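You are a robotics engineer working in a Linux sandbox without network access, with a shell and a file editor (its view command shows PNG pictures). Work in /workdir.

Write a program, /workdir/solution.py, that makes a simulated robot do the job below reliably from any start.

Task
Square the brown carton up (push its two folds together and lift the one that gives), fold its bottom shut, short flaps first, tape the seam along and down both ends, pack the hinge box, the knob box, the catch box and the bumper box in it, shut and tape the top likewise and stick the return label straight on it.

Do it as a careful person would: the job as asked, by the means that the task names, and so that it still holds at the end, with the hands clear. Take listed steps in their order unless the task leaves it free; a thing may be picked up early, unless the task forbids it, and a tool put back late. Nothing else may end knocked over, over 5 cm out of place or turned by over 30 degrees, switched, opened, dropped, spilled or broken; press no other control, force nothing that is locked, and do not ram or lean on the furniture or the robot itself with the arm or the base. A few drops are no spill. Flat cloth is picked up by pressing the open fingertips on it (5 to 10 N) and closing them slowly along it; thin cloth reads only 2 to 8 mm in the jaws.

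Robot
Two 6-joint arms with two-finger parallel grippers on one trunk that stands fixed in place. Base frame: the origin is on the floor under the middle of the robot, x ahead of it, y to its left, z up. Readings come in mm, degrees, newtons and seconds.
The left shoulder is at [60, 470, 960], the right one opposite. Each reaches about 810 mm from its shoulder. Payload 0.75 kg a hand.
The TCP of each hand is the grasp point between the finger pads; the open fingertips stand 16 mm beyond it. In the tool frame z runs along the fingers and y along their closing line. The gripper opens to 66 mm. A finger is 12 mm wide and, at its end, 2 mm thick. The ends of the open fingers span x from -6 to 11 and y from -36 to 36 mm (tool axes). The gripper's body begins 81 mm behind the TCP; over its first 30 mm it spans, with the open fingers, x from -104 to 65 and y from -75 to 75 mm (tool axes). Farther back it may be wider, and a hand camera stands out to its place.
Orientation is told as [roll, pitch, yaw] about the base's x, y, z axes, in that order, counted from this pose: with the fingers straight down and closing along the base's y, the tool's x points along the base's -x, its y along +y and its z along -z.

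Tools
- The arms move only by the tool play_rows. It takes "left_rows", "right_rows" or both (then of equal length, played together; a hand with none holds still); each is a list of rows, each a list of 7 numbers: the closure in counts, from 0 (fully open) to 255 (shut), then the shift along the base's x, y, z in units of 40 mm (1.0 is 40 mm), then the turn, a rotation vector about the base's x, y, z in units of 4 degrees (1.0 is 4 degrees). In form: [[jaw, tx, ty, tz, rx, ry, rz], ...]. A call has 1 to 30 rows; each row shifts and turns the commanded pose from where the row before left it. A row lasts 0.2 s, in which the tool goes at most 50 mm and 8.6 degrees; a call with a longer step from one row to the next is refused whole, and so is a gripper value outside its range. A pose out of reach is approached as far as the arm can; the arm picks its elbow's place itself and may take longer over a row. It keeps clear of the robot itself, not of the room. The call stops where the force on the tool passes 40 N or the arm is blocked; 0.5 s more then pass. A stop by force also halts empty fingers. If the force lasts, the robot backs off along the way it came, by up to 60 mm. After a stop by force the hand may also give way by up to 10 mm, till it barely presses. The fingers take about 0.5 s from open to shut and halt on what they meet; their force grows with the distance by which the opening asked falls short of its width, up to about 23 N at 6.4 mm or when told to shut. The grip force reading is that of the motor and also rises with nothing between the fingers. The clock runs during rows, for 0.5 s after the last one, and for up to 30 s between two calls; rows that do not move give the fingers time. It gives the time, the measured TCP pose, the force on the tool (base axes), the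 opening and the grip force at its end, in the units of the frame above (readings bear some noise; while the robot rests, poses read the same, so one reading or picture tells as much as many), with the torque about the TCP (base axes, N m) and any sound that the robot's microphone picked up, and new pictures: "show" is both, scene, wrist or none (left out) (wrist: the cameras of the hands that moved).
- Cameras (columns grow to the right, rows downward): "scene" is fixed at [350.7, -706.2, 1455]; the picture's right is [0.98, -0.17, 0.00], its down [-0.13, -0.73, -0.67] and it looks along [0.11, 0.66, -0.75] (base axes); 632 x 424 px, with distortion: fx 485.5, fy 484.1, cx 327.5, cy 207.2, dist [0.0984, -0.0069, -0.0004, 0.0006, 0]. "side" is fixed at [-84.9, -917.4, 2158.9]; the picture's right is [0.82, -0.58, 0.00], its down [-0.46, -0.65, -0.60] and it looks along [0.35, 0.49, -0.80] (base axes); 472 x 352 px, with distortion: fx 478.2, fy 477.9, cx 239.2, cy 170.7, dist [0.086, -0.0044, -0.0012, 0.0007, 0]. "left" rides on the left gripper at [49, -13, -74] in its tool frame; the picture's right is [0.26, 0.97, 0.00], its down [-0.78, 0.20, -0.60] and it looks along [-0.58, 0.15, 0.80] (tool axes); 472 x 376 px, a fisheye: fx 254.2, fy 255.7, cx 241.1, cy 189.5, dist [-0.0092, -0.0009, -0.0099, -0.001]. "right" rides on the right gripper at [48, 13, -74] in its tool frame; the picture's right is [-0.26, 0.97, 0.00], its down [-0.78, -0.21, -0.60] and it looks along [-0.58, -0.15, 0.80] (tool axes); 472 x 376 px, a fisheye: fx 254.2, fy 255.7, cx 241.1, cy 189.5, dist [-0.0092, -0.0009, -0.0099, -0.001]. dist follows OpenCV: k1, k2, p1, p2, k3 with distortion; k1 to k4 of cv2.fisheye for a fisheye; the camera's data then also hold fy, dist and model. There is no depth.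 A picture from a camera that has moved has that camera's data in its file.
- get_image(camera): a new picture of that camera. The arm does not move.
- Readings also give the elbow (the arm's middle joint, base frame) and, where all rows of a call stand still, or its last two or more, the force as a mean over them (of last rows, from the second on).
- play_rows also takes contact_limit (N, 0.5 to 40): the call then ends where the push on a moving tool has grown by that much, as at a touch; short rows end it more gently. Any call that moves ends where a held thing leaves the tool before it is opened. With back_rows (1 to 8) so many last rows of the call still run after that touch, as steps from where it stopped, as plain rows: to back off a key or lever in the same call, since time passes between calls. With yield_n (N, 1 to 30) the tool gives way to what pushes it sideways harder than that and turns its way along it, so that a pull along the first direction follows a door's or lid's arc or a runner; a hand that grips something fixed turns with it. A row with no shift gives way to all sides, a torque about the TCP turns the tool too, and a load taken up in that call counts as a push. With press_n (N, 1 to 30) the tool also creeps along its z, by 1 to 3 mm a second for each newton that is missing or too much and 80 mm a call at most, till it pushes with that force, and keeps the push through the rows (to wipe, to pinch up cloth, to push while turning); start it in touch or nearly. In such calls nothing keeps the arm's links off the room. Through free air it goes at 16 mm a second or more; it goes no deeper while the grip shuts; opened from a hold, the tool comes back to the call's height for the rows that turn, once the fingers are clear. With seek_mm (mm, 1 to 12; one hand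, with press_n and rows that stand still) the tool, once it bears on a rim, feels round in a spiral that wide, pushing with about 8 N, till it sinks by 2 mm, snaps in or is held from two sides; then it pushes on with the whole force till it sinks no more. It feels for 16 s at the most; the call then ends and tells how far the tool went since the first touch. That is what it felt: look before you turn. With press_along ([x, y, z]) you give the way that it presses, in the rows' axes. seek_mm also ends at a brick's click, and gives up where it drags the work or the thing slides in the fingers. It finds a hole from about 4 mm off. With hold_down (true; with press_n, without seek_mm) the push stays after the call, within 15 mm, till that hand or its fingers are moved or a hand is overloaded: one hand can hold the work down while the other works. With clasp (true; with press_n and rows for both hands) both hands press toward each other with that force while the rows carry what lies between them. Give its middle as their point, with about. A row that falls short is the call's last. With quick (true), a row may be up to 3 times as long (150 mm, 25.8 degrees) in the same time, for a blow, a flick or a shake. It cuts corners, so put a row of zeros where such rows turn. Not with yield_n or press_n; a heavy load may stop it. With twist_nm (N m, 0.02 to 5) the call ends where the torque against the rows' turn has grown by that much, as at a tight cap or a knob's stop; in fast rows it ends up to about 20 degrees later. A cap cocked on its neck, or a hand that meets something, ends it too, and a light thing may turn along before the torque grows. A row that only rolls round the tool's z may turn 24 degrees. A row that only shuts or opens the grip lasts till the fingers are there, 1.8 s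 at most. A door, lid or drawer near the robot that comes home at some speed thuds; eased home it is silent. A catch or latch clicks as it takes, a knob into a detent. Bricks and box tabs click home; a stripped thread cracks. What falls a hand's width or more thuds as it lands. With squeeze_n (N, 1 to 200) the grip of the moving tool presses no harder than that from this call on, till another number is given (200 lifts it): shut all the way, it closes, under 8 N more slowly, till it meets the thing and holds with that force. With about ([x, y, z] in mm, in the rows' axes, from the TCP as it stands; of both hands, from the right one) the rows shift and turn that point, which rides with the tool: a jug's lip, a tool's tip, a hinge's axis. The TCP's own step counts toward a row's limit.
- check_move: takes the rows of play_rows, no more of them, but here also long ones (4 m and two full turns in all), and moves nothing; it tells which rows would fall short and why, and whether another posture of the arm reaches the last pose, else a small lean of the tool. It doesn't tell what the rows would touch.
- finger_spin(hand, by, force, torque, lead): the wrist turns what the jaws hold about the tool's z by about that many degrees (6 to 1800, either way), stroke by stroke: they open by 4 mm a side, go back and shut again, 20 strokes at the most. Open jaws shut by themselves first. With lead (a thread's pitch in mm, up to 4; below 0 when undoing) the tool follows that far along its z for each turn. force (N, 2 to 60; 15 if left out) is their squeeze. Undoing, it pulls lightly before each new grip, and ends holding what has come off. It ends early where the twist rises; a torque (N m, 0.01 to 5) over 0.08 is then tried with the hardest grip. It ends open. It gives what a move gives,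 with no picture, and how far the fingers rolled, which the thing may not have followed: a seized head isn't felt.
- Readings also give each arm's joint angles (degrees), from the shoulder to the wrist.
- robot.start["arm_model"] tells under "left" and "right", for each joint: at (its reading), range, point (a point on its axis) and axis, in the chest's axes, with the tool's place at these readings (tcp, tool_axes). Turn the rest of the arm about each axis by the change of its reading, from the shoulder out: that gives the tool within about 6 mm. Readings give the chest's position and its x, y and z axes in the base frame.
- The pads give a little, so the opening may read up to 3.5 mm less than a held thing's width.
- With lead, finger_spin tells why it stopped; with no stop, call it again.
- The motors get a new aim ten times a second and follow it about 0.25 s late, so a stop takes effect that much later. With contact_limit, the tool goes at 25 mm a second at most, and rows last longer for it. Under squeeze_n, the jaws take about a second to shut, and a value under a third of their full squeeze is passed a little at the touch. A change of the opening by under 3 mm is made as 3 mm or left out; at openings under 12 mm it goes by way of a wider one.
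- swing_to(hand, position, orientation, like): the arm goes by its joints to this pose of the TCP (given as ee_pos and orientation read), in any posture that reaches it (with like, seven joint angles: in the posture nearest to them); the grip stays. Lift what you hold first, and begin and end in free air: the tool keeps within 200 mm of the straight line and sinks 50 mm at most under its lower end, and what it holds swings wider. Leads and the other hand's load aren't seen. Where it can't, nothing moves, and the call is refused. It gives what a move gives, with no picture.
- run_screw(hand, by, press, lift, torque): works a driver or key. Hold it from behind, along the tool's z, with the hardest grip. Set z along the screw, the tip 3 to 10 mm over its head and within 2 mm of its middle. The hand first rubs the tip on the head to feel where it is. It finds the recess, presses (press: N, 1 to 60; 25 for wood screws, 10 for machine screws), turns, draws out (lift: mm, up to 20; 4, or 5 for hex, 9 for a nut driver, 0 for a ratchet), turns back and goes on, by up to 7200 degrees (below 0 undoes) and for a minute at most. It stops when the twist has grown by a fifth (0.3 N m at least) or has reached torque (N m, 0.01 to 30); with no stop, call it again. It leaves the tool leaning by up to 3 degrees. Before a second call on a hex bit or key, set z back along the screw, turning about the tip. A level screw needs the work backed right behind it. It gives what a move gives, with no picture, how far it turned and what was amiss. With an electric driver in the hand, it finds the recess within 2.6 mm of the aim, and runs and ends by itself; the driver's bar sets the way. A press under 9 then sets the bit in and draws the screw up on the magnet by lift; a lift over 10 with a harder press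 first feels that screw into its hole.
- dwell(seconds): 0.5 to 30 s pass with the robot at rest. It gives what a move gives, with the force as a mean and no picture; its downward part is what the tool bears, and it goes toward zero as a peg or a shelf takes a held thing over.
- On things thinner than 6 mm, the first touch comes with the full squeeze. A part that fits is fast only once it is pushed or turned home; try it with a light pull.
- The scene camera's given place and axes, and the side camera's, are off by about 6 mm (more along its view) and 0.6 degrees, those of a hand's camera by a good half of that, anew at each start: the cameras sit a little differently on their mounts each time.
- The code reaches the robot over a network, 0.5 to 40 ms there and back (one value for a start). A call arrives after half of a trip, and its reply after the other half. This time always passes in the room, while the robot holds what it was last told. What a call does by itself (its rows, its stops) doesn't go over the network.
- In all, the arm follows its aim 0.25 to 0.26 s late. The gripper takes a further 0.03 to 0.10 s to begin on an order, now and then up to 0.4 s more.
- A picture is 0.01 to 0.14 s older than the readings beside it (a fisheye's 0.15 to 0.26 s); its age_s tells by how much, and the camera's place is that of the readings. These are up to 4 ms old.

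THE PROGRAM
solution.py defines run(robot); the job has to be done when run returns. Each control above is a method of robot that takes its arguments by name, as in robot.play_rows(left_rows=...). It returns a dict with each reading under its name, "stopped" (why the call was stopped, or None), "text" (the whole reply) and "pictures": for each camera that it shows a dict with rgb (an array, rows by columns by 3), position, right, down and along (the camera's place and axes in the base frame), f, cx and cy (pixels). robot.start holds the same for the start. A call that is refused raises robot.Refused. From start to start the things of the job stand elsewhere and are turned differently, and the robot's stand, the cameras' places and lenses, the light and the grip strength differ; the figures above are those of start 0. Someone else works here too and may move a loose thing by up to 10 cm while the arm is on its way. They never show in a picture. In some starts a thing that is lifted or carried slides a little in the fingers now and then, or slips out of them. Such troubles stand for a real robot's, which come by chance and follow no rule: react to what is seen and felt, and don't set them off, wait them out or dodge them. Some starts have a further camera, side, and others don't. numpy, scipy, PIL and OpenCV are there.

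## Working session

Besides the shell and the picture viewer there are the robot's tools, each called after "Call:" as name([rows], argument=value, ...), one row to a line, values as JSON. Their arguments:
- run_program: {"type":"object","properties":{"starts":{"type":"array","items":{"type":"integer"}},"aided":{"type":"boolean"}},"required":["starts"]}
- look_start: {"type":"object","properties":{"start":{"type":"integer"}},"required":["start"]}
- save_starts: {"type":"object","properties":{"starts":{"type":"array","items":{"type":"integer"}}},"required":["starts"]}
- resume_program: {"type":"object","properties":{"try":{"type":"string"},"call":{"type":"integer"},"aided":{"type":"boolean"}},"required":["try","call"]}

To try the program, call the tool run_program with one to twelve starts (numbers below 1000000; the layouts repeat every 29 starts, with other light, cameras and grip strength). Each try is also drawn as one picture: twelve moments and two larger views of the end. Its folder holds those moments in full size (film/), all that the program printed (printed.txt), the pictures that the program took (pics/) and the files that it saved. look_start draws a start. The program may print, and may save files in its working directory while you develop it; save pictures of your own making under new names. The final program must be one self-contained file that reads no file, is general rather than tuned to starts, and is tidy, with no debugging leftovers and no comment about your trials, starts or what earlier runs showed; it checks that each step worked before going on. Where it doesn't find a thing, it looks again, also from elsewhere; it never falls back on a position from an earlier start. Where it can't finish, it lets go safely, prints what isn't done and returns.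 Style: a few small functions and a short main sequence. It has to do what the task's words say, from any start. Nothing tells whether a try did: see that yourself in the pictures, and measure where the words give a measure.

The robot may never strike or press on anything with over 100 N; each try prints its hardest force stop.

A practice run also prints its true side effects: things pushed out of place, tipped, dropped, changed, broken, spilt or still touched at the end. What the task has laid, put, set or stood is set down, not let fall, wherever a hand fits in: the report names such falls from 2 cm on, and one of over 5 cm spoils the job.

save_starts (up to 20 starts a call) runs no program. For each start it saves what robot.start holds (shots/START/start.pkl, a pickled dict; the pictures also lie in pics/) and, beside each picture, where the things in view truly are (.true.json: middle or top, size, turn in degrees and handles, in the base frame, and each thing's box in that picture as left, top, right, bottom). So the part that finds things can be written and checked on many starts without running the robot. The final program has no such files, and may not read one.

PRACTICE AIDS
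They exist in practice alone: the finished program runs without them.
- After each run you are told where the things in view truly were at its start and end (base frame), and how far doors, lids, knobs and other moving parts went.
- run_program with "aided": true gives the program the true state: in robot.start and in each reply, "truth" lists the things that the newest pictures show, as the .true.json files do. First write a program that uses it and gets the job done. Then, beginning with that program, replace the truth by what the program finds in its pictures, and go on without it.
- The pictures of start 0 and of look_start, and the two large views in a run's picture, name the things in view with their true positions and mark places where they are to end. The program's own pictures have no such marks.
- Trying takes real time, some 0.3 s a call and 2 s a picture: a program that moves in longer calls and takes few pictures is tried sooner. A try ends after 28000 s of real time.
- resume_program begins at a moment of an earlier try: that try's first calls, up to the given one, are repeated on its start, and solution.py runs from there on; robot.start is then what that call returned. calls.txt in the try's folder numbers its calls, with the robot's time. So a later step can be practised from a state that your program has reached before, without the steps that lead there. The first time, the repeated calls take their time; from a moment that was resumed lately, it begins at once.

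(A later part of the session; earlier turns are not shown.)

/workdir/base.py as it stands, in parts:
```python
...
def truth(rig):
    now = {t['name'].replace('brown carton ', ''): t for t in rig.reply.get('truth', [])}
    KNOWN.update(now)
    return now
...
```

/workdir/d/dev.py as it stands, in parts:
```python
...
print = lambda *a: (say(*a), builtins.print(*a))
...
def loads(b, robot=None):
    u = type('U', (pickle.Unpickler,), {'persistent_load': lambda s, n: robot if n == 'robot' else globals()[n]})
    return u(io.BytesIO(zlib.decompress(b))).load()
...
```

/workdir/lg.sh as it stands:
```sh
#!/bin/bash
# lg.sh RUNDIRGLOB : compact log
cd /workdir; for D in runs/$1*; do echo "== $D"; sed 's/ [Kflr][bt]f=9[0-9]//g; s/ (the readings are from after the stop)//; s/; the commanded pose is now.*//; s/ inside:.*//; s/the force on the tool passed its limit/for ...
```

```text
truly, at the start (base frame, mm): brown carton middle [428.0, -33.0, 742.0], turned -80.0 degrees; hinge box middle [375.0, 179.0, 755.0], turned -167.0 degrees; brown carton inside top [384.0, -40.0, 818.0], turned -80.0 degrees; knob box middle [308.0, 296.0, 760.0], turned -29.0 degrees; catch box middle [534.0, 162.0, 754.0], turned 122.0 degrees; bumper box middle [419.0, 286.0, 752.0], turned -36.0 degrees; return label middle [530.0, 322.0, 815.0], turned -93.0 degrees; brown carton front bottom flap middle [340.0, -48.0, 742.0], turned to 0.0 degrees (shut 90.0, open 0.0); brown carton left bottom flap middle [338.0, -13.0, 748.0], turned to 0.0 degrees (shut 90.0, open 0.0); brown carton back bottom flap middle [366.0, -196.0, 751.0], turned to 0.0 degrees (shut 90.0, open 0.0); brown carton left wall middle [421.0, 2.0, 748.0], turned to 2.0 degrees (shut 90.0, open 0.0); brown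 carton back wall middle [454.0, -180.0, 751.0], turned to 178.0 degrees (shut 90.0, open 0.0); brown carton right bottom flap middle [376.0, -230.0, 744.0], turned to -0.0 degrees (shut 90.0, open 0.0); brown carton right wall middle [460.0, -215.0, 744.0], turned to 2.0 degrees (shut 90.0, open 0.0); label feeder middle [556.0, 320.0, 777.0], turned -93.0 degrees; brown carton left top flap middle [505.0, 17.0, 748.0], turned to 0.0 degrees (shut 90.0, open 0.0)
truly, at the end (base frame, mm): brown carton middle [471.0, -123.0, 792.0], turned -49.0 degrees; return label middle [447.0, -152.0, 845.0], turned -137.0 degrees; brown carton back top flap middle [389.0, -204.0, 843.0], turned to 90.1 degrees (shut 90.0, open 0.0); brown carton right top flap middle [463.0, -232.0, 839.0], turned to 90.4 degrees (shut 90.0, open 0.0); brown carton back wall middle [360.0, -229.0, 792.0], turned to 92.6 degrees (shut 90.0, open 0.0); blue tape gun middle [456.0, -467.0, 769.0], turned 19.0 degrees; brown carton right wall middle [490.0, -260.0, 792.0], turned to 87.4 degrees (shut 90.0, open 0.0); brown carton front top flap middle [442.0, -148.0, 843.0], turned to 90.3 degrees (shut 90.0, open 0.0); brown carton left top flap middle [368.0, -120.0, 839.0], turned to 90.0 degrees (shut 90.0, open 0.0); label feeder middle [556.0, 320.0, 777.0], turned -93.0 degrees; brown carton left wall middle [341.0, -93.0, 792.0], turned to 87.4 degrees (shut 90.0, open 0.0)
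truly, parts that move: brown carton front bottom flap turns from 90 (shut) to 0 (open) degrees: 0 at the start, -0.3 to 90.9 on the way, 90 at the end; brown carton left bottom flap turns from 90 (shut) to 0 (open) degrees: 0 at the start, 0 to 160.3 on the way, 89.7 at the end; brown carton back bottom flap turns from 90 (shut) to 0 (open) degrees: 0 at the start, -11.6 to 90.9 on the way, 90 at the end; brown carton left wall turns from 90 (shut) to 0 (open) degrees: 2 at the start, 2 to 135 on the way, 87.4 at the end; brown carton back wall turns from 90 (shut) to 0 (open) degrees: 178 at the start, 45 to 178 on the way, 92.6 at the end; brown carton right bottom flap turns from 90 (shut) to 0 (open) degrees: -0 at the start, -0 to 162.3 on the way, 89.7 at the end; brown carton right wall turns from 90 (shut) to 0 (open) degrees: 2 at the start, 2 to 135 on the way, 87.4 at the end; brown carton left top flap turns from 90 (shut) to 0 (open) degrees: 0 at the start, 0 to 146.3 on the way, 90 at the end
Trying again: the flaps do not stay folded.
Trying again: the flaps do not stay folded.
Trying again: the tape broke.
The carton is packed, taped and labelled.

start 16: the program ran to its end; ended at 1212 s after 636 calls; force stops 0; side effects: none; picture: runs/114_start16/film.png
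truly, at the start (base frame, mm): brown carton middle [363.0, -314.0, 742.0], turned -68.0 degrees; hinge box middle [572.0, -130.0, 755.0], turned 54.0 degrees; brown carton inside top [322.0, -331.0, 818.0], turned -68.0 degrees; knob box middle [420.0, -51.0, 760.0], turned 133.0 degrees; catch box middle [406.0, 128.0, 754.0], turned -17.0 degrees; bumper box middle [292.0, -99.0, 752.0], turned 52.0 degrees; return label middle [530.0, 22.0, 815.0], turned -102.0 degrees; brown carton left wall middle [350.0, -282.0, 748.0], turned to 2.0 degrees (shut 90.0, open 0.0); brown carton left bottom flap middle [271.0, -314.0, 748.0], turned to 0.0 degrees (shut 90.0, open 0.0); brown carton front bottom flap middle [281.0, -348.0, 742.0], turned to 0.0 degrees (shut 90.0, open 0.0); brown carton back wall middle [420.0, -453.0, 751.0], turned to 178.0 degrees (shut 90.0, open 0.0); brown carton left top flap middle [428.0, -249.0, 748.0], turned to 0.0 degrees (shut 90.0, open 0.0); brown carton front top flap middle [445.0, -280.0, 742.0], turned to 0.0 degrees (shut 90.0, open 0.0); brown carton back bottom flap middle [338.0, -487.0, 751.0], turned to 0.0 degrees (shut 90.0, open 0.0); brown carton back top flap middle [503.0, -419.0, 751.0], turned to 0.0 degrees (shut 90.0, open 0.0); brown carton right wall middle [434.0, -486.0, 744.0], turned to 2.0 degrees (shut 90.0, open 0.0)
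truly, at the end (base frame, mm): brown carton middle [452.0, -144.0, 792.0], turned -51.0 degrees; return label middle [425.0, -175.0, 845.0], turned -139.0 degrees; brown carton back top flap middle [367.0, -221.0, 843.0], turned to 89.9 degrees (shut 90.0, open 0.0); brown carton right top flap middle [440.0, -253.0, 839.0], turned to 90.0 degrees (shut 90.0, open 0.0); brown carton back wall middle [337.0, -245.0, 792.0], turned to 92.5 degrees (shut 90.0, open 0.0); brown carton right wall middle [465.0, -281.0, 792.0], turned to 87.5 degrees (shut 90.0, open 0.0); brown carton front top flap middle [423.0, -168.0, 843.0], turned to 90.3 degrees (shut 90.0, open 0.0); brown carton left top flap middle [350.0, -136.0, 839.0], turned to 90.0 degrees (shut 90.0, open 0.0); brown carton back bottom flap middle [367.0, -221.0, 742.0], turned to 90.0 degrees (shut 90.0, open 0.0); brown carton left wall middle [324.0, -108.0, 792.0], turned to 87.5 degrees (shut 90.0, open 0.0); blue tape gun middle [407.0, -708.0, 769.0], turned 4.0 degrees; label feeder middle [556.0, 17.0, 777.0], turned -102.0 degrees
truly, parts that move: brown carton left wall turns from 90 (shut) to 0 (open) degrees: 2 at the start, 2 to 135 on the way, 87.5 at the end; brown carton left bottom flap turns from 90 (shut) to 0 (open) degrees: 0 at the start, 0 to 159.7 on the way, 89.7 at the end; brown carton front bottom flap turns from 90 (shut) to 0 (open) degrees: 0 at the start, -0.5 to 90.6 on the way, 90 at the end; brown carton back wall turns from 90 (shut) to 0 (open) degrees: 178 at the start, 45 to 178 on the way, 92.5 at the end; brown carton left top flap turns from 90 (shut) to 0 (open) degrees: 0 at the start, 0 to 146.3 on the way, 90 at the end; brown carton front top flap turns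 from 90 (shut) to 0 (open) degrees: 0 at the start, -88.8 to 90.3 on the way, 90.3 at the end; brown carton back bottom flap turns from 90 (shut) to 0 (open) degrees: 0 at the start, -12.1 to 90.6 on the way, 90 at the end; brown carton back top flap turns from 90 (shut) to 0 (open) degrees: 0 at the start, -2.6 to 90.3 on the way, 89.9 at the end
Trying again: a move was stopped: stopped in row 4 (left hand): the held thing left the tool; the commanded pose is now the measured one.
The carton is packed, taped and labelled.

start 17: the program ran to its end; ended at 1086 s after 572 calls; force stops 0; side effects: none; picture: runs/114_start17/film.png
truly, at the start (base frame, mm): brown carton middle [382.0, -115.0, 742.0], turned -66.0 degrees; hinge box middle [353.0, 106.0, 755.0], turned 171.0 degrees; brown carton inside top [341.0, -133.0, 818.0], turned -66.0 degrees; knob box middle [459.0, 246.0, 760.0], turned 112.0 degrees; catch box middle [485.0, 104.0, 754.0], turned 179.0 degrees; bumper box middle [609.0, 89.0, 752.0], turned 161.0 degrees; return label middle [582.0, 244.0, 815.0], turned -124.0 degrees; brown carton left bottom flap middle [290.0, -117.0, 748.0], turned to 0.0 degrees (shut 90.0, open 0.0); brown carton left wall middle [368.0, -83.0, 748.0], turned to 2.0 degrees (shut 90.0, open 0.0); brown carton front bottom flap middle [300.0, -151.0, 742.0], turned to 0.0 degrees (shut 90.0, open 0.0); brown carton left top flap middle [445.0, -49.0, 748.0], turned to 0.0 degrees (shut 90.0, open 0.0); brown carton front top flap middle [463.0, -80.0, 742.0], turned to 0.0 degrees (shut 90.0, open 0.0); brown carton back bottom flap middle [360.0, -288.0, 751.0], turned to 0.0 degrees (shut 90.0, open 0.0); brown carton back wall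 middle [442.0, -253.0, 751.0], turned to 178.0 degrees (shut 90.0, open 0.0); brown carton right bottom flap middle [378.0, -319.0, 744.0], turned to -0.0 degrees (shut 90.0, open 0.0); brown carton right wall middle [456.0, -285.0, 744.0], turned to 2.0 degrees (shut 90.0, open 0.0)
truly, at the end (base frame, mm): brown carton middle [456.0, -142.0, 792.0], turned -50.0 degrees; return label middle [431.0, -173.0, 845.0], turned -139.0 degrees; brown carton back top flap middle [371.0, -220.0, 843.0], turned to 89.8 degrees (shut 90.0, open 0.0); brown carton right top flap middle [445.0, -251.0, 839.0], turned to 90.0 degrees (shut 90.0, open 0.0); brown carton back wall middle [342.0, -245.0, 792.0], turned to 92.5 degrees (shut 90.0, open 0.0); brown carton right wall middle [471.0, -279.0, 792.0], turned to 87.5 degrees (shut 90.0, open 0.0); brown carton front top flap middle [427.0, -166.0, 843.0], turned to 90.3 degrees (shut 90.0, open 0.0); brown carton left top flap middle [353.0, -136.0, 839.0], turned to 90.0 degrees (shut 90.0, open 0.0); blue tape gun middle [487.0, -496.0, 769.0], turned 22.0 degrees; brown carton left wall middle [327.0, -108.0, 792.0], turned to 87.5 degrees (shut 90.0, open 0.0); label feeder middle [603.0, 229.0, 777.0], turned -124.0 degrees
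truly, parts that move: brown carton left bottom flap turns from 90 (shut) to 0 (open) degrees: 0 at the start, 0 to 159.5 on the way, 89.7 at the end; brown carton left wall turns from 90 (shut) to 0 (open) degrees: 2 at the start, 2 to 134.4 on the way, 87.5 at the end; brown carton front bottom flap turns from 90 (shut) to 0 (open) degrees: 0 at the start, -1.5 to 90.6 on the way, 90 at the end; brown carton left top flap turns from 90 (shut) to 0 (open) degrees: 0 at the start, 0 to 146.3 on the way, 90 at the end; brown carton front top flap turns from 90 (shut) to 0 (open) degrees: 0 at the start, -88.1 to 90.3 on the way, 90.3 at the end; brown carton back bottom flap turns from 90 (shut) to 0 (open) degrees: 0 at the start, -10.4 to 90.7 on the way, 90 at the end; brown carton back wall turns from 90 (shut) to 0 (open) degrees: 178 at the start, 45.6 to 178 on the way, 92.5 at the end; brown carton right bottom flap turns from 90 (shut) to 0 (open) degrees: -0 at the start, -1 to 159.8 on the way, 89.7 at the end
Trying again: a move was stopped: stopped in row 5 (left hand): the held thing left the tool; the commanded pose is now the measured one.
The carton is packed, taped and labelled.

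start 18: the program ran to its end; ended at 1168 s after 627 calls; force stops 0; side effects: none; picture: runs/114_start18/film.png
truly, at the start (base frame, mm): brown carton middle [418.0, -120.0, 742.0], turned -69.0 degrees; hinge box middle [345.0, 168.0, 755.0], turned 108.0 degrees; brown carton inside top [377.0, -135.0, 818.0], turned -69.0 degrees; knob box middle [524.0, 306.0, 760.0], turned 90.0 degrees; catch box middle [461.0, 153.0, 754.0], turned -69.0 degrees; bumper box middle [405.0, 70.0, 752.0], turned 177.0 degrees; return label middle [606.0, 232.0, 815.0], turned -92.0 degrees; brown carton left wall middle [406.0, -87.0, 748.0], turned to 2.0 degrees (shut 90.0, open 0.0); brown carton left bottom flap middle [327.0, -117.0, 748.0], turned to 0.0 degrees (shut 90.0, open 0.0); brown carton front bottom flap middle [335.0, -151.0, 742.0], turned to 0.0 degrees (shut 90.0, open 0.0); brown carton left top flap middle [486.0, -57.0, 748.0], turned to 0.0 degrees (shut 90.0, open 0.0); brown carton front top flap middle [502.0, -89.0, 742.0], turned to 0.0 degrees (shut 90.0, open 0.0); brown carton back wall middle [471.0, -260.0, 751.0], turned to 178.0 degrees (shut 90.0, open 0.0); brown carton back bottom flap middle [388.0, -291.0, 751.0], turned to 0.0 degrees (shut 90.0, open 0.0); brown carton back top flap middle [554.0, -229.0, 751.0], turned to 0.0 degrees (shut 90.0, open 0.0); leaflet middle [754.0, -83.0, 873.0], turned -84.0 degrees
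truly, at the end (base frame, mm): brown carton middle [453.0, -133.0, 792.0], turned -49.0 degrees; return label middle [432.0, -166.0, 845.0], turned -137.0 degrees; brown carton back top flap middle [370.0, -214.0, 843.0], turned to 89.8 degrees (shut 90.0, open 0.0); brown carton right top flap middle [445.0, -242.0, 839.0], turned to 90.0 degrees (shut 90.0, open 0.0); brown carton back wall middle [342.0, -239.0, 792.0], turned to 92.2 degrees (shut 90.0, open 0.0); brown carton right wall middle [471.0, -270.0, 792.0], turned to 87.8 degrees (shut 90.0, open 0.0); brown carton front top flap middle [424.0, -158.0, 843.0], turned to 90.3 degrees (shut 90.0, open 0.0); brown carton left top flap middle [350.0, -130.0, 839.0], turned to 90.0 degrees (shut 90.0, open 0.0); blue tape gun middle [543.0, -472.0, 769.0], turned 25.0 degrees; brown carton left wall middle [323.0, -102.0, 792.0], turned to 87.8 degrees (shut 90.0, open 0.0); label feeder middle [632.0, 231.0, 777.0], turned -92.0 degrees
truly, parts that move: brown carton left wall turns from 90 (shut) to 0 (open) degrees: 2 at the start, 2 to 135 on the way, 87.8 at the end; brown carton left bottom flap turns from 90 (shut) to 0 (open) degrees: 0 at the start, 0 to 158.1 on the way, 89.7 at the end; brown carton front bottom flap turns from 90 (shut) to 0 (open) degrees: 0 at the start, -0.2 to 90.9 on the way, 90 at the end; brown carton left top flap turns from 90 (shut) to 0 (open) degrees: 0 at the start, 0 to 146.2 on the way, 90 at the end; brown carton front top flap turns from 90 (shut) to 0 (open) degrees: 0 at the start, -86.5 to 90.3 on the way, 90.3 at the end; brown carton back wall turns from 90 (shut) to 0 (open) degrees: 178 at the start, 45 to 178 on the way, 92.2 at the end; brown carton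 back bottom flap turns from 90 (shut) to 0 (open) degrees: 0 at the start, -9.5 to 91 on the way, 90 at the end; brown carton back top flap turns from 90 (shut) to 0 (open) degrees: 0 at the start, -1.9 to 90.3 on the way, 89.8 at the end
Trying again: the tape broke.
The carton is packed, taped and labelled.

start 19: the program ran to its end; ended at 1193 s after 616 calls; force stops 0; side effects: none; picture: runs/114_start19/film.png
truly, at the start (base frame, mm): brown carton middle [454.0, -170.0, 742.0], turned -54.0 degrees; hinge box middle [547.0, 23.0, 755.0], turned 12.0 degrees; brown carton inside top [418.0, -196.0, 818.0], turned -54.0 degrees; knob box middle [399.0, 52.0, 760.0], turned -135.0 degrees; catch box middle [496.0, 230.0, 754.0], turned -48.0 degrees; bumper box middle [526.0, 116.0, 752.0], turned -15.0 degrees; return label middle [627.0, 166.0, 815.0], turned -100.0 degrees; brown carton left bottom flap middle [365.0, -192.0, 748.0], turned to 0.0 degrees (shut 90.0, open 0.0); brown carton front bottom flap middle [383.0, -222.0, 742.0], turned to 0.0 degrees (shut 90.0, open 0.0); brown carton left wall middle [433.0, -142.0, 748.0], turned to 2.0 degrees (shut 90.0, open 0.0); brown carton back bottom flap middle [471.0, -343.0, 751.0], turned to 0.0 degrees (shut 90.0, open 0.0); brown carton back wall middle [543.0, -291.0, 751.0], turned to 178.0 degrees (shut 90.0, open 0.0); brown carton right bottom flap middle [495.0, -369.0, 744.0], turned to -0.0 degrees (shut 90.0, open 0.0); brown carton left top flap middle [502.0, -91.0, 748.0], turned to 0.0 degrees (shut 90.0, open 0.0); brown carton front top flap middle [526.0, -117.0, 742.0], turned to 0.0 degrees (shut 90.0, open 0.0); brown carton back top flap middle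 [614.0, -238.0, 751.0], turned to 0.0 degrees (shut 90.0, open 0.0)
truly, at the end (base frame, mm): brown carton middle [464.0, -136.0, 792.0], turned -49.0 degrees; return label middle [441.0, -166.0, 845.0], turned -137.0 degrees; brown carton back top flap middle [380.0, -216.0, 843.0], turned to 89.9 degrees (shut 90.0, open 0.0); brown carton right top flap middle [456.0, -245.0, 839.0], turned to 90.1 degrees (shut 90.0, open 0.0); brown carton back wall middle [352.0, -241.0, 792.0], turned to 91.7 degrees (shut 90.0, open 0.0); brown carton right wall middle [482.0, -273.0, 792.0], turned to 88.3 degrees (shut 90.0, open 0.0); brown carton front top flap middle [436.0, -162.0, 843.0], turned to 90.3 degrees (shut 90.0, open 0.0); brown carton left top flap middle [360.0, -133.0, 839.0], turned to 90.0 degrees (shut 90.0, open 0.0); brown carton left wall middle [334.0, -105.0, 792.0], turned to 88.3 degrees (shut 90.0, open 0.0); blue tape gun middle [530.0, -590.0, 769.0], turned 2.0 degrees; label feeder middle [653.0, 162.0, 777.0], turned -100.0 degrees
truly, parts that move: brown carton left bottom flap turns from 90 (shut) to 0 (open) degrees: 0 at the start, 0 to 159 on the way, 89.7 at the end; brown carton front bottom flap turns from 90 (shut) to 0 (open) degrees: 0 at the start, -1 to 90.9 on the way, 90 at the end; brown carton left wall turns from 90 (shut) to 0 (open) degrees: 2 at the start, 2 to 135 on the way, 88.3 at the end; brown carton back bottom flap turns from 90 (shut) to 0 (open) degrees: 0 at the start, -11.1 to 90.9 on the way, 90 at the end; brown carton back wall turns from 90 (shut) to 0 (open) degrees: 178 at the start, 45 to 178 on the way, 91.7 at the end; brown carton right bottom flap turns from 90 (shut) to 0 (open) degrees: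 -0 at the start, -0 to 158.4 on the way, 89.7 at the end; brown carton left top flap turns from 90 (shut) to 0 (open) degrees: 0 at the start, 0 to 146.2 on the way, 90 at the end; brown carton front top flap turns from 90 (shut) to 0 (open) degrees: 0 at the start, -89.9 to 90.3 on the way, 90.3 at the end
Trying again: a move was stopped: out of reach.
Trying again: a move was stopped: out of reach.
The carton is packed, taped and labelled.

start 20: the program ran to its end; ended at 1290 s after 626 calls; force stops 0; side effects: none; picture: runs/114_start20/film.png
truly, at the start (base frame, mm): hinge box middle [400.0, 75.0, 755.0], turned 4.0 degrees; brown carton inside top [455.0, -135.0, 818.0], turned -90.0 degrees; knob box middle [371.0, 194.0, 760.0], turned 13.0 degrees; catch box middle [525.0, 44.0, 754.0], turned 118.0 degrees; bumper box middle [507.0, 203.0, 752.0], turned 85.0 degrees; return label middle [620.0, 155.0, 815.0], turned -90.0 degrees; brown carton front bottom flap middle [411.0, -135.0, 742.0], turned to 0.0 degrees (shut 90.0, open 0.0); brown carton left bottom flap middle [415.0, -100.0, 748.0], turned to 0.0 degrees (shut 90.0, open 0.0); brown carton back bottom flap middle [411.0, -285.0, 751.0], turned to 0.0 degrees (shut 90.0, open 0.0); brown carton left wall middle [500.0, -100.0, 748.0], turned to 2.0 degrees (shut 90.0, open 0.0); brown carton back wall middle [500.0, -285.0, 751.0], turned to 178.0 degrees (shut 90.0, open 0.0); brown carton left top flap middle [585.0, -100.0, 748.0], turned to 0.0 degrees (shut 90.0, open 0.0); brown carton front top flap middle [589.0, -135.0, 742.0], turned to 0.0 degrees (shut 90.0, open 0.0); brown carton back top flap middle [589.0, -285.0, 751.0], turned to 0.0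 degrees (shut 90.0, open 0.0); label feeder middle [646.0, 155.0, 777.0], turned -90.0 degrees
truly, at the end (base frame, mm): brown carton middle [287.0, -167.0, 866.0], turned -51.0 degrees; hinge box middle [361.0, 299.0, 755.0], turned -90.0 degrees; brown carton inside top [347.0, -119.0, 911.0], turned -51.0 degrees; knob box middle [371.0, 194.0, 760.0], turned 13.0 degrees; catch box middle [449.0, 277.0, 754.0], turned -90.0 degrees; bumper box middle [507.0, 203.0, 752.0], turned 85.0 degrees; return label middle [620.0, 155.0, 815.0], turned -90.0 degrees; brown carton right bottom flap middle [397.0, -178.0, 908.0], turned to 97.6 degrees (shut 90.0, open 0.0); brown carton right wall middle [419.0, -209.0, 866.0], turned to 87.4 degrees (shut 90.0, open 0.0); brown carton front bottom flap middle [311.0, -148.0, 940.0], turned to 52.9 degrees (shut 90.0, open 0.0); brown carton right top flap middle [419.0, -209.0, 782.0], turned to -0.0 degrees (shut 90.0, open 0.0); brown carton back bottom flap middle [409.0, -77.0, 955.0], turned to 3.2 degrees (shut 90.0, open 0.0); brown carton front top flap middle [288.0, -167.0, 778.0], turned to 1.2 degrees (shut 90.0, open 0.0); brown carton left bottom flap middle [301.0, -65.0, 909.0], turned to 96.3 degrees (shut 90.0, open 0.0); brown carton back wall middle [411.0, -76.0, 866.0], turned to 92.6 degrees (shut 90.0, open 0.0); blue tape gun middle [524.0, -526.0, 769.0], turned 10.0 degrees
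truly, parts that move: brown carton front bottom flap turns from 90 (shut) to 0 (open) degrees: 0 at the start, -1.5 to 90.7 on the way, 52.9 at the end; brown carton left bottom flap turns from 90 (shut) to 0 (open) degrees: 0 at the start, 0 to 160 on the way, 96.3 at the end; brown carton back bottom flap turns from 90 (shut) to 0 (open) degrees: 0 at the start, -11.2 to 11 on the way, 3.2 at the end; brown carton left wall turns from 90 (shut) to 0 (open) degrees: 2 at the start, 2 to 135 on the way, 87.4 at the end; brown carton back wall turns from 90 (shut) to 0 (open) degrees: 178 at the start, 45 to 178 on the way, 92.6 at the end; brown carton left top flap turns from 90 (shut) to 0 (open) degrees: 0 at the start, 0 to 0 on the way, -0 at the end; brown carton front top flap turns from 90 (shut) to 0 (open) degrees: 0 at the start, 0 to 10.1 on the way, 1.2 at the end; brown carton back top flap turns from 90 (shut) to 0 (open) degrees: 0 at the start, -10 to 4.2 on the way, -0.9 at the end
Trying again: the flaps do not stay folded.
Trying again: the flaps do not stay folded.
Trying again: the flaps do not stay folded.
Gave up because the flaps do not stay folded. Not done: shut and tape the bottom, turn it over, pack the boxes, shut and tape the top, stick the label on.

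start 21: the program ran to its end; ended at 1114 s after 592 calls; force stops 0; side effects: none; picture: runs/114_start21/film.png
truly, at the start (base frame, mm): brown carton middle [415.0, -151.0, 742.0], turned -78.0 degrees; hinge box middle [333.0, 44.0, 755.0], turned -78.0 degrees; brown carton inside top [372.0, -160.0, 818.0], turned -78.0 degrees; knob box middle [344.0, 241.0, 760.0], turned 56.0 degrees; catch box middle [474.0, 77.0, 754.0], turned 22.0 degrees; bumper box middle [453.0, 182.0, 752.0], turned 44.0 degrees; return label middle [577.0, 128.0, 815.0], turned -92.0 degrees; brown carton left wall middle [408.0, -117.0, 748.0], turned to 2.0 degrees (shut 90.0, open 0.0); brown carton left bottom flap middle [325.0, -135.0, 748.0], turned to 0.0 degrees (shut 90.0, open 0.0); brown carton front bottom flap middle [328.0, -170.0, 742.0], turned to 0.0 degrees (shut 90.0, open 0.0); brown carton left top flap middle [491.0, -99.0, 748.0], turned to 0.0 degrees (shut 90.0, open 0.0); brown carton front top flap middle [502.0, -132.0, 742.0], turned to 0.0 degrees (shut 90.0, open 0.0); brown carton back wall middle [447.0, -298.0, 751.0], turned to 178.0 degrees (shut 90.0, open 0.0); brown carton back bottom flap middle [360.0, -316.0, 751.0], turned to 0.0 degrees (shut 90.0, open 0.0); brown carton back top flap middle [534.0, -279.0, 751.0], turned to 0.0 degrees (shut 90.0, open 0.0); brown carton right wall middle [454.0, -332.0, 744.0], turned to 2.0 degrees (shut 90.0, open 0.0)
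truly, at the end (base frame, mm): brown carton middle [451.0, -141.0, 792.0], turned -50.0 degrees; return label middle [424.0, -169.0, 845.0], turned -139.0 degrees; brown carton back top flap middle [365.0, -219.0, 843.0], turned to 89.8 degrees (shut 90.0, open 0.0); brown carton right top flap middle [440.0, -249.0, 839.0], turned to 90.1 degrees (shut 90.0, open 0.0); brown carton back wall middle [336.0, -243.0, 792.0], turned to 91.8 degrees (shut 90.0, open 0.0); brown carton right wall middle [465.0, -278.0, 792.0], turned to 88.2 degrees (shut 90.0, open 0.0); brown carton front top flap middle [421.0, -166.0, 843.0], turned to 90.3 degrees (shut 90.0, open 0.0); brown carton left top flap middle [347.0, -135.0, 839.0], turned to 90.0 degrees (shut 90.0, open 0.0); brown carton left wall middle [321.0, -107.0, 792.0], turned to 88.2 degrees (shut 90.0, open 0.0); label feeder middle [603.0, 127.0, 777.0], turned -92.0 degrees; blue tape gun middle [583.0, -555.0, 769.0], turned 9.0 degrees
truly, parts that move: brown carton left wall turns from 90 (shut) to 0 (open) degrees: 2 at the start, 2 to 135 on the way, 88.2 at the end; brown carton left bottom flap turns from 90 (shut) to 0 (open) degrees: 0 at the start, 0 to 158.4 on the way, 89.7 at the end; brown carton front bottom flap turns from 90 (shut) to 0 (open) degrees: 0 at the start, -1.6 to 91 on the way, 90 at the end; brown carton left top flap turns from 90 (shut) to 0 (open) degrees: 0 at the start, 0 to 147 on the way, 90 at the end; brown carton front top flap turns from 90 (shut) to 0 (open) degrees: 0 at the start, -89.9 to 90.3 on the way, 90.3 at the end; brown carton back wall turns from 90 (shut) to 0 (open) degrees: 178 at the start, 45 to 178 on the way, 91.8 at the end; brown carton back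 bottom flap turns from 90 (shut) to 0 (open) degrees: 0 at the start, -10.7 to 91 on the way, 90 at the end; brown carton back top flap turns from 90 (shut) to 0 (open) degrees: 0 at the start, -1.5 to 90.3 on the way, 89.8 at the end
Trying again: a move was stopped: stopped in row 4 (left hand): the held thing left the tool; the commanded pose is now the measured one.
Trying again: a move was stopped: stopped in row 4 (left hand): the held thing left the tool; the commanded pose is now the measured one.
The carton is packed, taped and labelled.

start 22: the program ran to its end; ended at 1908 s after 951 calls; force stops 0; side effects: none; picture: runs/114_start22/film.png
truly, at the start (base frame, mm): brown carton middle [319.0, -41.0, 742.0], turned -74.0 degrees; hinge box middle [409.0, 166.0, 755.0], turned -175.0 degrees; brown carton inside top [276.0, -54.0, 818.0], turned -74.0 degrees; knob box middle [333.0, 383.0, 760.0], turned 152.0 degrees; catch box middle [531.0, 121.0, 754.0], turned -169.0 degrees; bumper box middle [350.0, 277.0, 752.0], turned -70.0 degrees; return label middle [523.0, 255.0, 815.0], turned -84.0 degrees; brown carton left wall middle [309.0, -8.0, 748.0], turned to 2.0 degrees (shut 90.0, open 0.0); brown carton left bottom flap middle [228.0, -31.0, 748.0], turned to 0.0 degrees (shut 90.0, open 0.0); brown carton front bottom flap middle [234.0, -66.0, 742.0], turned to 0.0 degrees (shut 90.0, open 0.0); label feeder middle [549.0, 257.0, 777.0], turned -84.0 degrees; brown carton left top flap middle [391.0, 16.0, 748.0], turned to 0.0 degrees (shut 90.0, open 0.0); brown carton front top flap middle [405.0, -17.0, 742.0], turned to 0.0 degrees (shut 90.0, open 0.0); brown carton back wall middle [361.0, -185.0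, 751.0], turned to 178.0 degrees (shut 90.0, open 0.0); brown carton back bottom flap middle [275.0, -210.0, 751.0], turned to 0.0 degrees (shut 90.0, open 0.0); brown carton back top flap middle [446.0, -161.0, 751.0], turned to 0.0 degrees (shut 90.0, open 0.0)
truly, at the end (base frame, mm): brown carton middle [407.0, -48.0, 792.0], turned -52.0 degrees; hinge box middle [324.0, -66.0, 762.0], turned -139.0 degrees; knob box middle [379.0, -101.0, 787.0], turned -141.0 degrees; catch box middle [322.0, -6.0, 761.0], turned -139.0 degrees; return label middle [523.0, 255.0, 815.0], turned -84.0 degrees; brown carton back top flap middle [291.0, -148.0, 881.0], turned to 0.5 degrees (shut 90.0, open 0.0); brown carton right top flap middle [395.0, -158.0, 850.0], turned to 73.5 degrees (shut 90.0, open 0.0); blue tape gun middle [497.0, -369.0, 769.0], turned 31.0 degrees; brown carton right wall middle [418.0, -186.0, 792.0], turned to 87.4 degrees (shut 90.0, open 0.0); label feeder middle [549.0, 257.0, 777.0], turned -84.0 degrees; brown carton back wall middle [291.0, -149.0, 792.0], turned to 92.6 degrees (shut 90.0, open 0.0); brown carton right bottom flap middle [393.0, -157.0, 746.0], turned to 90.0 degrees (shut 90.0, open 0.0); brown carton front top flap middle [404.0, -50.0, 881.0], turned to 5.3 degrees (shut 90.0, open 0.0); brown carton left top flap middle [304.0, -40.0, 841.0], turned to 87.9 degrees (shut 90.0, open 0.0); brown carton left wall middle [279.0, -11.0, 792.0], turned to 87.4 degrees (shut 90.0, open 0.0); brown carton left bottom flap middle [304.0, -40.0, 745.0], turned to 89.7 degrees (shut 90.0, open 0.0)
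truly, parts that move: brown carton left wall turns from 90 (shut) to 0 (open) degrees: 2 at the start, 2 to 133.2 on the way, 87.4 at the end; brown carton left bottom flap turns from 90 (shut) to 0 (open) degrees: 0 at the start, -1.2 to 160 on the way, 89.7 at the end; brown carton front bottom flap turns from 90 (shut) to 0 (open) degrees: 0 at the start, -1.5 to 90.7 on the way, 89.9 at the end; brown carton left top flap turns from 90 (shut) to 0 (open) degrees: 0 at the start, -1.8 to 145.8 on the way, 87.9 at the end; brown carton front top flap turns from 90 (shut) to 0 (open) degrees: 0 at the start, -85.9 to 18.3 on the way, 5.3 at the end; brown carton back wall turns from 90 (shut) to 0 (open) degrees: 178 at the start, 46.8 to 178 on the way, 92.6 at the end; brown carton back bottom flap turns from 90 (shut) to 0 (open) degrees: 0 at the start, -19.9 to 90.6 on the way, 89.9 at the end; brown carton back top flap turns from 90 (shut) to 0 (open) degrees: 0 at the start, -2.3 to 1.3 on the way, 0.5 at the end
Trying again: a move was stopped: stopped in row 1 (left hand): the held thing left the tool; the commanded pose is now the measured one.
Trying again: the flaps do not stay folded.
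Trying again: the flaps do not stay folded.
Trying again: the flaps do not stay folded.
Gave up because the flaps do not stay folded. Not done: shut and tape the top, stick the label on.

start 23: the program ran to its end; ended at 338 s after 232 calls; force stops 1, the hardest at 52 N; side effects: none; picture: runs/114_start23/film.png
truly, at the start (base frame, mm): brown carton middle [492.0, -111.0, 742.0], turned -88.0 degrees; hinge box middle [374.0, 48.0, 755.0], turned -5.0 degrees; brown carton inside top [447.0, -112.0, 818.0], turned -88.0 degrees; knob box middle [365.0, 218.0, 760.0], turned -90.0 degrees; catch box middle [482.0, 92.0, 754.0], turned 91.0 degrees; bumper box middle [462.0, 191.0, 752.0], turned -96.0 degrees; return label middle [570.0, 140.0, 815.0], turned -81.0 degrees; brown carton left bottom flap middle [406.0, -78.0, 748.0], turned to 0.0 degrees (shut 90.0, open 0.0); brown carton front bottom flap middle [403.0, -113.0, 742.0], turned to 0.0 degrees (shut 90.0, open 0.0); brown carton back bottom flap middle [407.0, -263.0, 751.0], turned to 0.0 degrees (shut 90.0, open 0.0); brown carton left wall middle [490.0, -75.0, 748.0], turned to 2.0 degrees (shut 90.0, open 0.0); brown carton back wall middle [496.0, -260.0, 751.0], turned to 178.0 degrees (shut 90.0, open 0.0); label feeder middle [596.0, 144.0, 777.0], turned -81.0 degrees
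truly, at the end (base frame, mm): brown carton middle [495.0, -66.0, 742.0], turned -118.0 degrees; hinge box middle [301.0, 317.0, 755.0], turned 90.0 degrees; brown carton inside top [455.0, -45.0, 818.0], turned -118.0 degrees; knob box middle [365.0, 218.0, 760.0], turned -90.0 degrees; catch box middle [390.0, 306.0, 754.0], turned 90.0 degrees; bumper box middle [462.0, 191.0, 752.0], turned -96.0 degrees; return label middle [570.0, 140.0, 815.0], turned -81.0 degrees; blue tape gun middle [450.0, -469.0, 769.0], turned 10.0 degrees; brown carton right wall middle [440.0, -166.0, 819.0], turned to 88.4 degrees (shut 90.0, open 0.0); brown carton right top flap middle [515.0, -207.0, 818.0], turned to -0.0 degrees (shut 90.0, open 0.0); brown carton right bottom flap middle [366.0, -125.0, 818.0], turned to 1.5 degrees (shut 90.0, open 0.0); brown carton left bottom flap middle [472.0, 71.0, 819.0], turned to 0.0 degrees (shut 90.0, open 0.0); brown carton back bottom flap middle [415.0, -28.0, 896.0], turned to -1.2 degrees (shut 90.0, open 0.0); brown carton back wall middle [493.0, -70.0, 895.0], turned to 91.6 degrees (shut 90.0, open 0.0); brown carton back top flap middle [571.0, -112.0, 895.0], turned to 0.0 degrees (shut 90.0, open 0.0); label feeder middle [596.0, 144.0, 777.0], turned -81.0 degrees
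truly, parts that move: brown carton left bottom flap turns from 90 (shut) to 0 (open) degrees: 0 at the start, 0 to 0.3 on the way, 0 at the end; brown carton front bottom flap turns from 90 (shut) to 0 (open) degrees: 0 at the start, -0.2 to 0.3 on the way, 0.3 at the end; brown carton back bottom flap turns from 90 (shut) to 0 (open) degrees: 0 at the start, -1.2 to 0 on the way, -1.2 at the end; brown carton left wall turns from 90 (shut) to 0 (open) degrees: 2 at the start, 2 to 135 on the way, 88.4 at the end; brown carton back wall turns from 90 (shut) to 0 (open) degrees: 178 at the start, 45 to 178 on the way, 91.6 at the end; brown carton back top flap turns from 90 (shut) to 0 (open) degrees: 0 at the start, 0 to 0 on the way, 0 at the end; brown carton front top flap turns from 90 (shut) to 0 (open) degrees: 0 at the start, 0 to 0.1 on the way, 0.1 at the end; brown carton left top flap turns from 90 (shut) to 0 (open) degrees: 0 at the start, 0 to 0 on the way, 0 at the end
Trying again: a move was stopped: stopped in row 16 (right hand): the force on the tool passed its limit at 52 N (the readings are from after the stop); the commanded pose is now the measured one.
Trying again: a thing is no longer to be found.
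Trying again: a thing is no longer to be found.
Gave up because a thing is no longer to be found. Not done: square the carton, stand it bottom up, shut and tape the bottom, turn it over, pack the boxes, shut and tape the top, stick the label on.
```

```bash
cd /workdir; for s in 14 23 20; do W=170 ./lg.sh 114_start$s | grep -v ' rd \|held \|!! hands' | head -40; done
```

```text
== runs/114_start14
  #21 pick l hinge True w49.4 ('in tool', '3,2,12', 't', 0)
[carry hinge] #25 t=46  lw=2 carton:458,-8,742 y-94
[make_room] #25 t=46  lw=2 carton:458,-8,742 y-94
[bring_round] #47 t=84  lw=2 carton:490,-28,742 y-108
  #58 STOP ['square:22', 'square_up:4'] row 16 (right hand): force at 41 N; the command
  FAILED square a move was stopped: row 16 (right hand): force at 41 N
[square] #58 t=107  Kbf=-6 fbf=-3 lw=135 rbf=7 carton:503,-32,753 y-112 t3
Trying again: a move was stopped: row 16 (right hand): force at 41 N
  #66_14 flat  None err False 0.29/167 
  #80_15 flat  None err False 0.24/408 
  #94_16 flat  None err False 0.35/615 
  #108_17 flat  None err False 0.32/525 
Trying again: a thing is no longer to be found.
  #117_18 flat  None err False 0.29/166 
  #131_19 flat  None err False 0.24/420 
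  #145_20 flat  None err False 0.35/610 
  #159_21 flat  None err False 0.34/557 
Trying again: a thing is no longer to be found.
  #168_22 flat  None err False 0.28/165 
  #182_23 flat  None err False 0.24/419 
  #196_24 flat  None err False 0.35/626 
  #210_25 flat  None err False 0.35/577 
Gave up because a thing is no longer to be found. Not done: square the carton, stand it bottom up, shut and tape the bottom, turn it over, pack the boxes, shut and tape t
== runs/114_start23
  #21 pick l hinge True w49.3 ('in tool', '-2,3,15', 't', 0)
[carry hinge] #25 t=49  rw=2 carton:492,-111,742 y-88
[draw_nearer catch] #32 t=65  rw=2 carton:492,-111,742 y-88
  #38 pick l catch True w43.2 ('in tool', '-5,-4,13', 't', 0)
[carry catch] #42 t=82  rw=2 carton:492,-111,742 y-88
[make_room] #42 t=82  rw=2 carton:492,-111,742 y-88
[bring_round] #64 t=121  lw=2 carton:476,-85,742 y-110
  #75 STOP ['square:22', 'square_up:4'] row 16 (right hand): force at 52 N; the command
  FAILED square a move was stopped: row 16 (right hand): force at 52 N
[square] #75 t=143  lw=135 rbf=3 carton:487,-89,748 y-112 t3
Trying again: a move was stopped: row 16 (right hand): force at 52 N
  #83_16 flat  None err False 0.19/118 
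  #97_17 flat  None err False 0.28/483 
  #111_18 flat  None err False 0.38/611 
  #125_19 flat  None err False 0.48/734 
Trying again: a thing is no longer to be found.
  #134_20 flat  None err False 0.18/108 
  #148_21 flat  None err False 0.27/467 
  #162_22 flat  None err False 0.37/600 
  #176_23 flat  None err False 0.47/706 
Trying again: a thing is no longer to be found.
  #185_24 flat  None err False 0.17/98 
  #199_25 flat  None err False 0.26/443 
  #213_26 flat  None err False 0.38/607 
  #227_27 flat  None err False 0.48/745 
Gave up because a thing is no longer to be found. Not done: square the carton, stand it bottom up, shut and tape the bottom, turn it over, pack the boxes, shut and tape t
== runs/114_start20
  #21 pick l hinge True w49.6 ('in tool', '8,-2,12', 't', 0)
[carry hinge] #25 t=48  rw=2 carton:500,-135,742 y-90
  #31 pick l catch True w44.8 ('in tool', '4,-8,9', 't', 0)
[carry catch] #35 t=67  lw=2 carton:500,-135,742 y-90
[make_room] #35 t=67  lw=2 carton:500,-135,742 y-90
[bring_round] #48 t=92  lw=2 carton:487,-109,742 y-100
[square] #62 t=131  lw=92 carton:503,-107,742 y-104
[stand_up] #80 t=158  lw=90 carton:342,-125,866 y-49 t90
[fold_short_flaps] #98 t=192  lw=88 carton:343,-128,866 y-49 t90
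[fold_long_flaps] #108 t=216  Kbf=5 fbf=53 lw=88 carton:304,-155,866 y-52 t90
[fold_long_flaps] #131 t=264  Kbf=5 fbf=53 ftf=2 lw=87 carton:281,-173,866 y-50 t90
[fold_long_flaps] #154 t=311  Kbf=2 fbf=53 lw=87 carton:286,-161,866 y-53 t90
[fold_long_flaps] #177 t=358  Kbf=3 fbf=53 ftf=2 lw=87 carton:288,-163,866 y-51 t90
[fold_long_flaps] #200 t=405  Kbf=2 fbf=53 lw=87 carton:284,-165,866 y-52 t90
Trying again: the flaps do not stay folded.
[fold_long_flaps] #226 t=459  Kbf=5 fbf=53 lw=87 carton:280,-179,866 y-47 t90
[fold_long_flaps] #249 t=507  Kbf=2 fbf=53 lw=87 carton:289,-164,866 y-51 t90
[fold_long_flaps] #272 t=554  Kbf=3 fbf=53 lw=87 carton:287,-166,866 y-51 t90
[fold_long_flaps] #295 t=602  Kbf=3 fbf=53 lw=87 carton:283,-164,866 y-52 t90
[fold_long_flaps] #318 t=650  Kbf=3 fbf=53 lw=87 carton:290,-164,866 y-51 t90
[fold_long_flaps] #341 t=698  Kbf=2 fbf=53 lw=87 carton:286,-166,866 y-50 t90
Trying again: the flaps do not stay folded.
[fold_long_flaps] #367 t=751  Kbf=3 fbf=53 lw=87 carton:288,-163,866 y-51 t90
[fold_long_flaps] #390 t=799  Kbf=4 fbf=53 lw=87 carton:290,-167,866 y-50 t90
[fold_long_flaps] #413 t=847  Kbf=5 fbf=53 lw=87 carton:282,-175,866 y-49 t90
[fold_long_flaps] #436 t=895  Kbf=5 fbf=53 lw=87 carton:280,-170,866 y-52 t90
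[fold_long_flaps] #459 t=943  Kbf=5 fbf=53 ftf=2 lw=87 carton:281,-177,866 y-48 t90
[fold_long_flaps] #482 t=991  Kbf=4 fbf=53 lw=87 carton:281,-173,866 y-50 t90
Trying again: the flaps do not stay folded.
[fold_long_flaps] #508 t=1045  Kbf=5 fbf=53 lw=87 carton:281,-175,866 y-49 t90
[fold_long_flaps] #531 t=1093  Kbf=2 fbf=53 lw=87 carton:288,-165,866 y-51 t90
[fold_long_flaps] #554 t=1140  Kbf=2 fbf=53 lw=87 carton:285,-162,866 y-52 t90
[fold_long_flaps] #577 t=1188  Kbf=2 fbf=53 lw=87 carton:289,-168,866 y-50 t90
[fold_long_flaps] #600 t=1235  Kbf=3 fbf=53 lw=87 carton:288,-164,866 y-51 t90
[fold_long_flaps] #623 t=1283  Kbf=3 fbf=53 lw=87 carton:287,-167,866 y-51 t90
Gave up because the flaps do not stay folded. Not done: shut and tape the bottom, turn it over, pack the boxes, shut and tape the top, stick the label on.
```

```bash
cd /workdir; for s in 14 23; do grep '!! hands' runs/114_start$s/log.txt | head; done; for s in 12 13 15 16 17 18 19 20 21 22; do grep -A1 'bring_round' runs/114_start$s/log.txt | cut -c1-100 | tr '\n' ' '; echo; done; ls runs/114_start14/film; python3 - <<'E'
import json
for r,a,b in (('14',55,62),('23',72,79),('20',57,62)):
    print(r)
    for l in open(f'/workdir/runs/114_start{r}/truth.jsonl'):
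        d=json.loads(l)
        if a<=d['call']<=b: print(d['call'],d['where'][:1],d.get('right_ee_pos'),d.get('right_contact_force'),d.get('left_ee_pos'),d.get('left_contact_force'),d.get('right_joint angles'))
E
```

```text
  #59 !! hands (4, 1) slack (10, 'l', 0)
  #60 !! hands (4, 0) slack (28, 'r', 0)
  #61 !! hands (8, 1) slack (30, 'r', 0)
  #62 !! hands (8, 0) slack (23, 'l', 0)
  #76 !! hands (7, 1) slack (12, 'l', 0)
  #77 !! hands (7, 0) slack (24, 'r', 0)
  #78 !! hands (11, 1) slack (26, 'r', 0)
  #79 !! hands (11, 0) slack (27, 'l', 0)
[bring_round] #48 t=88  lw=2 inside:444,-107,818 y-109 [square] #62 t=128  lw=91 carton:503,-118,742 y-111 inside:462,-102,819 y-111 
[bring_round] #93 t=172  lw=2 carton:484,-101,742 y-109 inside:441,-86,818 y-109 [square] #107 t=211  lw=91 carton:501,-94,742 y-109 inside:458,-80,819 y-109 
[bring_round] #27 t=50  lw=2 carton:483,-71,742 y-108 inside:440,-57,818 y-108 [square] #41 t=88  lw=92 carton:500,-56,742 y-105 inside:457,-44,819 y-105 
[bring_round] #120 t=242  lw=2 carton:460,-212,742 y-116 inside:420,-193,818 y-116 [square] #134 t=282  lbf=2 lw=92 inside:438,-214,818 y-126 
[bring_round] #58 t=111  lw=2 carton:481,-110,742 y-107 inside:439,-97,818 y-107 [square] #72 t=151  lw=90 carton:494,-111,742 y-111 inside:453,-95,819 y-111 
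[bring_round] #69 t=136  lw=2 carton:479,-111,742 y-106 inside:436,-98,818 y-106 [square] #83 t=175  lw=92 carton:492,-102,742 y-105 inside:449,-90,819 y-105 
[bring_round] #65 t=132  lw=2 carton:482,-112,742 y-107 inside:440,-99,818 y-107 [square] #79 t=171  lw=92 carton:504,-103,742 y-108 inside:462,-89,819 y-108 
[bring_round] #48 t=92  lw=2 carton:487,-109,742 y-100 inside:443,-101,818 y-100 [square] #62 t=131  lw=92 carton:503,-107,742 y-104 inside:460,-96,819 y-104 
[bring_round] #62 t=117  lw=2 carton:474,-118,742 y-107 inside:431,-105,818 y-107 [square] #76 t=156  lw=92 carton:494,-109,742 y-106 inside:451,-96,819 y-106 
[bring_round] #47 t=88  lw=2 inside:427,1,818 y-108 [square] #61 t=126  lw=88 carton:478,-16,742 y-112 inside:437,1,819 y-112 
00_0s.png
01_30s.png
02_48s.png
03_73s.png
04_98s.png
05_121s.png
06_145s.png
07_180s.png
08_212s.png
09_247s.png
10_279s.png
11_307s.png
14
55 ['square:13'] [344.5, -244.3, 778.7] [0.4, 0.0, 1.3] [359.0, 2.1, 757.9] [-2.1, 3.6, 3.3] [26.4, 20.0, 0.0, 135.5, 86.2, 22.3, -40.2]
56 ['square:15'] [344.4, -244.5, 778.4] [0.1, 1.1, 1.2] [360.6, 4.4, 753.0] [-2.1, 1.5, 15.8] [26.4, 20.0, 0.0, 135.5, 86.1, 22.3, -40.2]
57 ['square:19'] [355.9, -217.0, 829.2] [-2.4, -5.0, -4.0] [361.7, 5.1, 753.2] [0.2, 0.5, 15.3] [30.6, 12.9, 0.0, 129.5, 56.2, 24.0, -3.4]
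58 ['square:22'] [430.2, 5.4, 877.1] [-4.5, -5.4, 6.7] [366.4, 7.7, 753.7] [0.5, 0.2, 3.4] [48.3, 37.5, 0.0, 74.6, 17.7, 40.7, 54.6]
59 ['withdraw:11'] [429.9, 5.5, 877.3] [-1.4, -2.2, 1.4] [354.5, 18.3, 961.2] [0.2, -1.1, -4.1] [48.4, 37.4, 0.0, 74.6, 17.6, 40.7, 54.6]
60 ['withdraw:10'] [429.9, 5.5, 877.2] [-1.4, -1.6, 0.1] [354.6, 18.2, 962.0] [0.8, -1.1, -2.7] [48.4, 37.4, 0.0, 74.6, 17.6, 40.7, 54.6]
61 ['withdraw:11'] [428.0, -7.5, 952.2] [-0.4, 0.7, -3.0] [354.8, 18.1, 962.8] [1.7, -1.8, -2.9] [47.5, 30.4, 0.0, 72.0, 15.7, 50.2, 57.0]
62 ['park:3'] [342.2, -380.0, 1020.3] [4.5, 0.6, 0.5] [347.2, 299.8, 1020.7] [3.7, -3.2, 0.5] [15.1, -20.4, 0.0, 119.6, 4.2, 66.8, -24.1]
23
72 ['square:13'] [334.4, -305.9, 778.5] [-0.1, 0.2, 2.6] [367.8, -39.4, 758.4] [-1.7, 4.5, 2.7] [16.4, 16.3, 0.0, 143.5, 90.6, 23.8, -46.1]
73 ['square:15'] [333.7, -305.7, 778.4] [0.8, -0.2, 1.7] [368.3, -39.0, 755.4] [-2.7, 3.0, 17.9] [16.4, 16.3, 0.0, 143.5, 90.7, 23.7, -46.1]
74 ['square:19'] [348.0, -277.2, 831.2] [-0.4, -7.2, -1.9] [370.1, -37.4, 755.5] [-3.0, 3.5, 17.0] [21.7, 7.3, 0.0, 138.3, 63.0, 24.2, -10.0]
75 ['square:22'] [425.1, -55.1, 879.9] [-2.0, -2.0, 7.9] [370.2, -38.3, 756.2] [-1.6, 1.2, 3.6] [43.7, 28.4, 0.0, 90.7, 25.1, 34.8, 51.7]
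76 ['withdraw:11'] [426.5, -55.8, 879.9] [-1.3, -3.7, 3.5] [349.1, -29.5, 956.9] [1.6, 0.1, -2.8] [43.5, 28.4, 0.0, 90.7, 25.1, 34.6, 51.4]
77 ['withdraw:10'] [426.6, -55.8, 879.9] [-1.3, -1.7, 2.7] [349.1, -29.8, 957.6] [0.6, -0.4, -2.6] [43.5, 28.4, 0.0, 90.8, 25.1, 34.5, 51.3]
78 ['withdraw:11'] [421.1, -65.6, 959.1] [0.5, 1.5, -4.0] [349.2, -30.0, 958.4] [0.0, -0.7, -2.7] [43.1, 20.5, 0.0, 87.1, 20.0, 45.5, 57.2]
79 ['park:3'] [337.0, -378.9, 1018.5] [3.9, 1.0, 0.2] [334.0, 300.3, 1022.4] [4.5, -2.8, 0.3] [14.2, -22.1, 0.0, 121.8, 6.5, 65.1, -19.5]
20
57 ['square:15'] [391.5, -343.4, 781.7] [0.6, -0.1, 0.7] [368.8, -95.3, 757.1] [-2.0, -0.4, 15.0] [6.4, 19.7, 0.0, 135.7, 80.9, 26.8, -34.9]
58 ['square:19'] [396.1, -314.2, 832.5] [-1.9, -3.4, -4.0] [369.4, -94.8, 757.0] [-3.1, -1.1, 15.0] [12.6, 10.7, 0.0, 132.8, 60.1, 27.1, -5.5]
59 ['square:22'] [455.1, -88.1, 878.3] [-4.5, -11.3, 15.8] [370.8, -94.0, 756.7] [-1.4, 0.2, 16.2] [40.5, 27.2, 0.0, 93.3, 19.5, 30.6, 60.7]
60 ['square:23'] [456.6, -87.7, 878.5] [-3.5, -9.8, 15.7] [371.1, -93.6, 756.6] [-3.2, 1.5, 17.0] [40.4, 27.3, 0.0, 93.0, 19.5, 30.6, 60.8]
61 ['square:25'] [403.6, -262.8, 949.2] [3.9, 2.1, -2.0] [370.9, -93.8, 756.8] [-1.8, 1.2, 14.9] [21.6, -1.3, 0.0, 119.3, 30.0, 41.6, 36.5]
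62 ['square:26'] [403.0, -262.8, 949.0] [5.4, 2.3, -1.1] [326.7, -89.3, 876.2] [0.3, -1.1, -3.0] [21.6, -1.4, 0.0, 119.4, 30.0, 41.6, 36.5]
```

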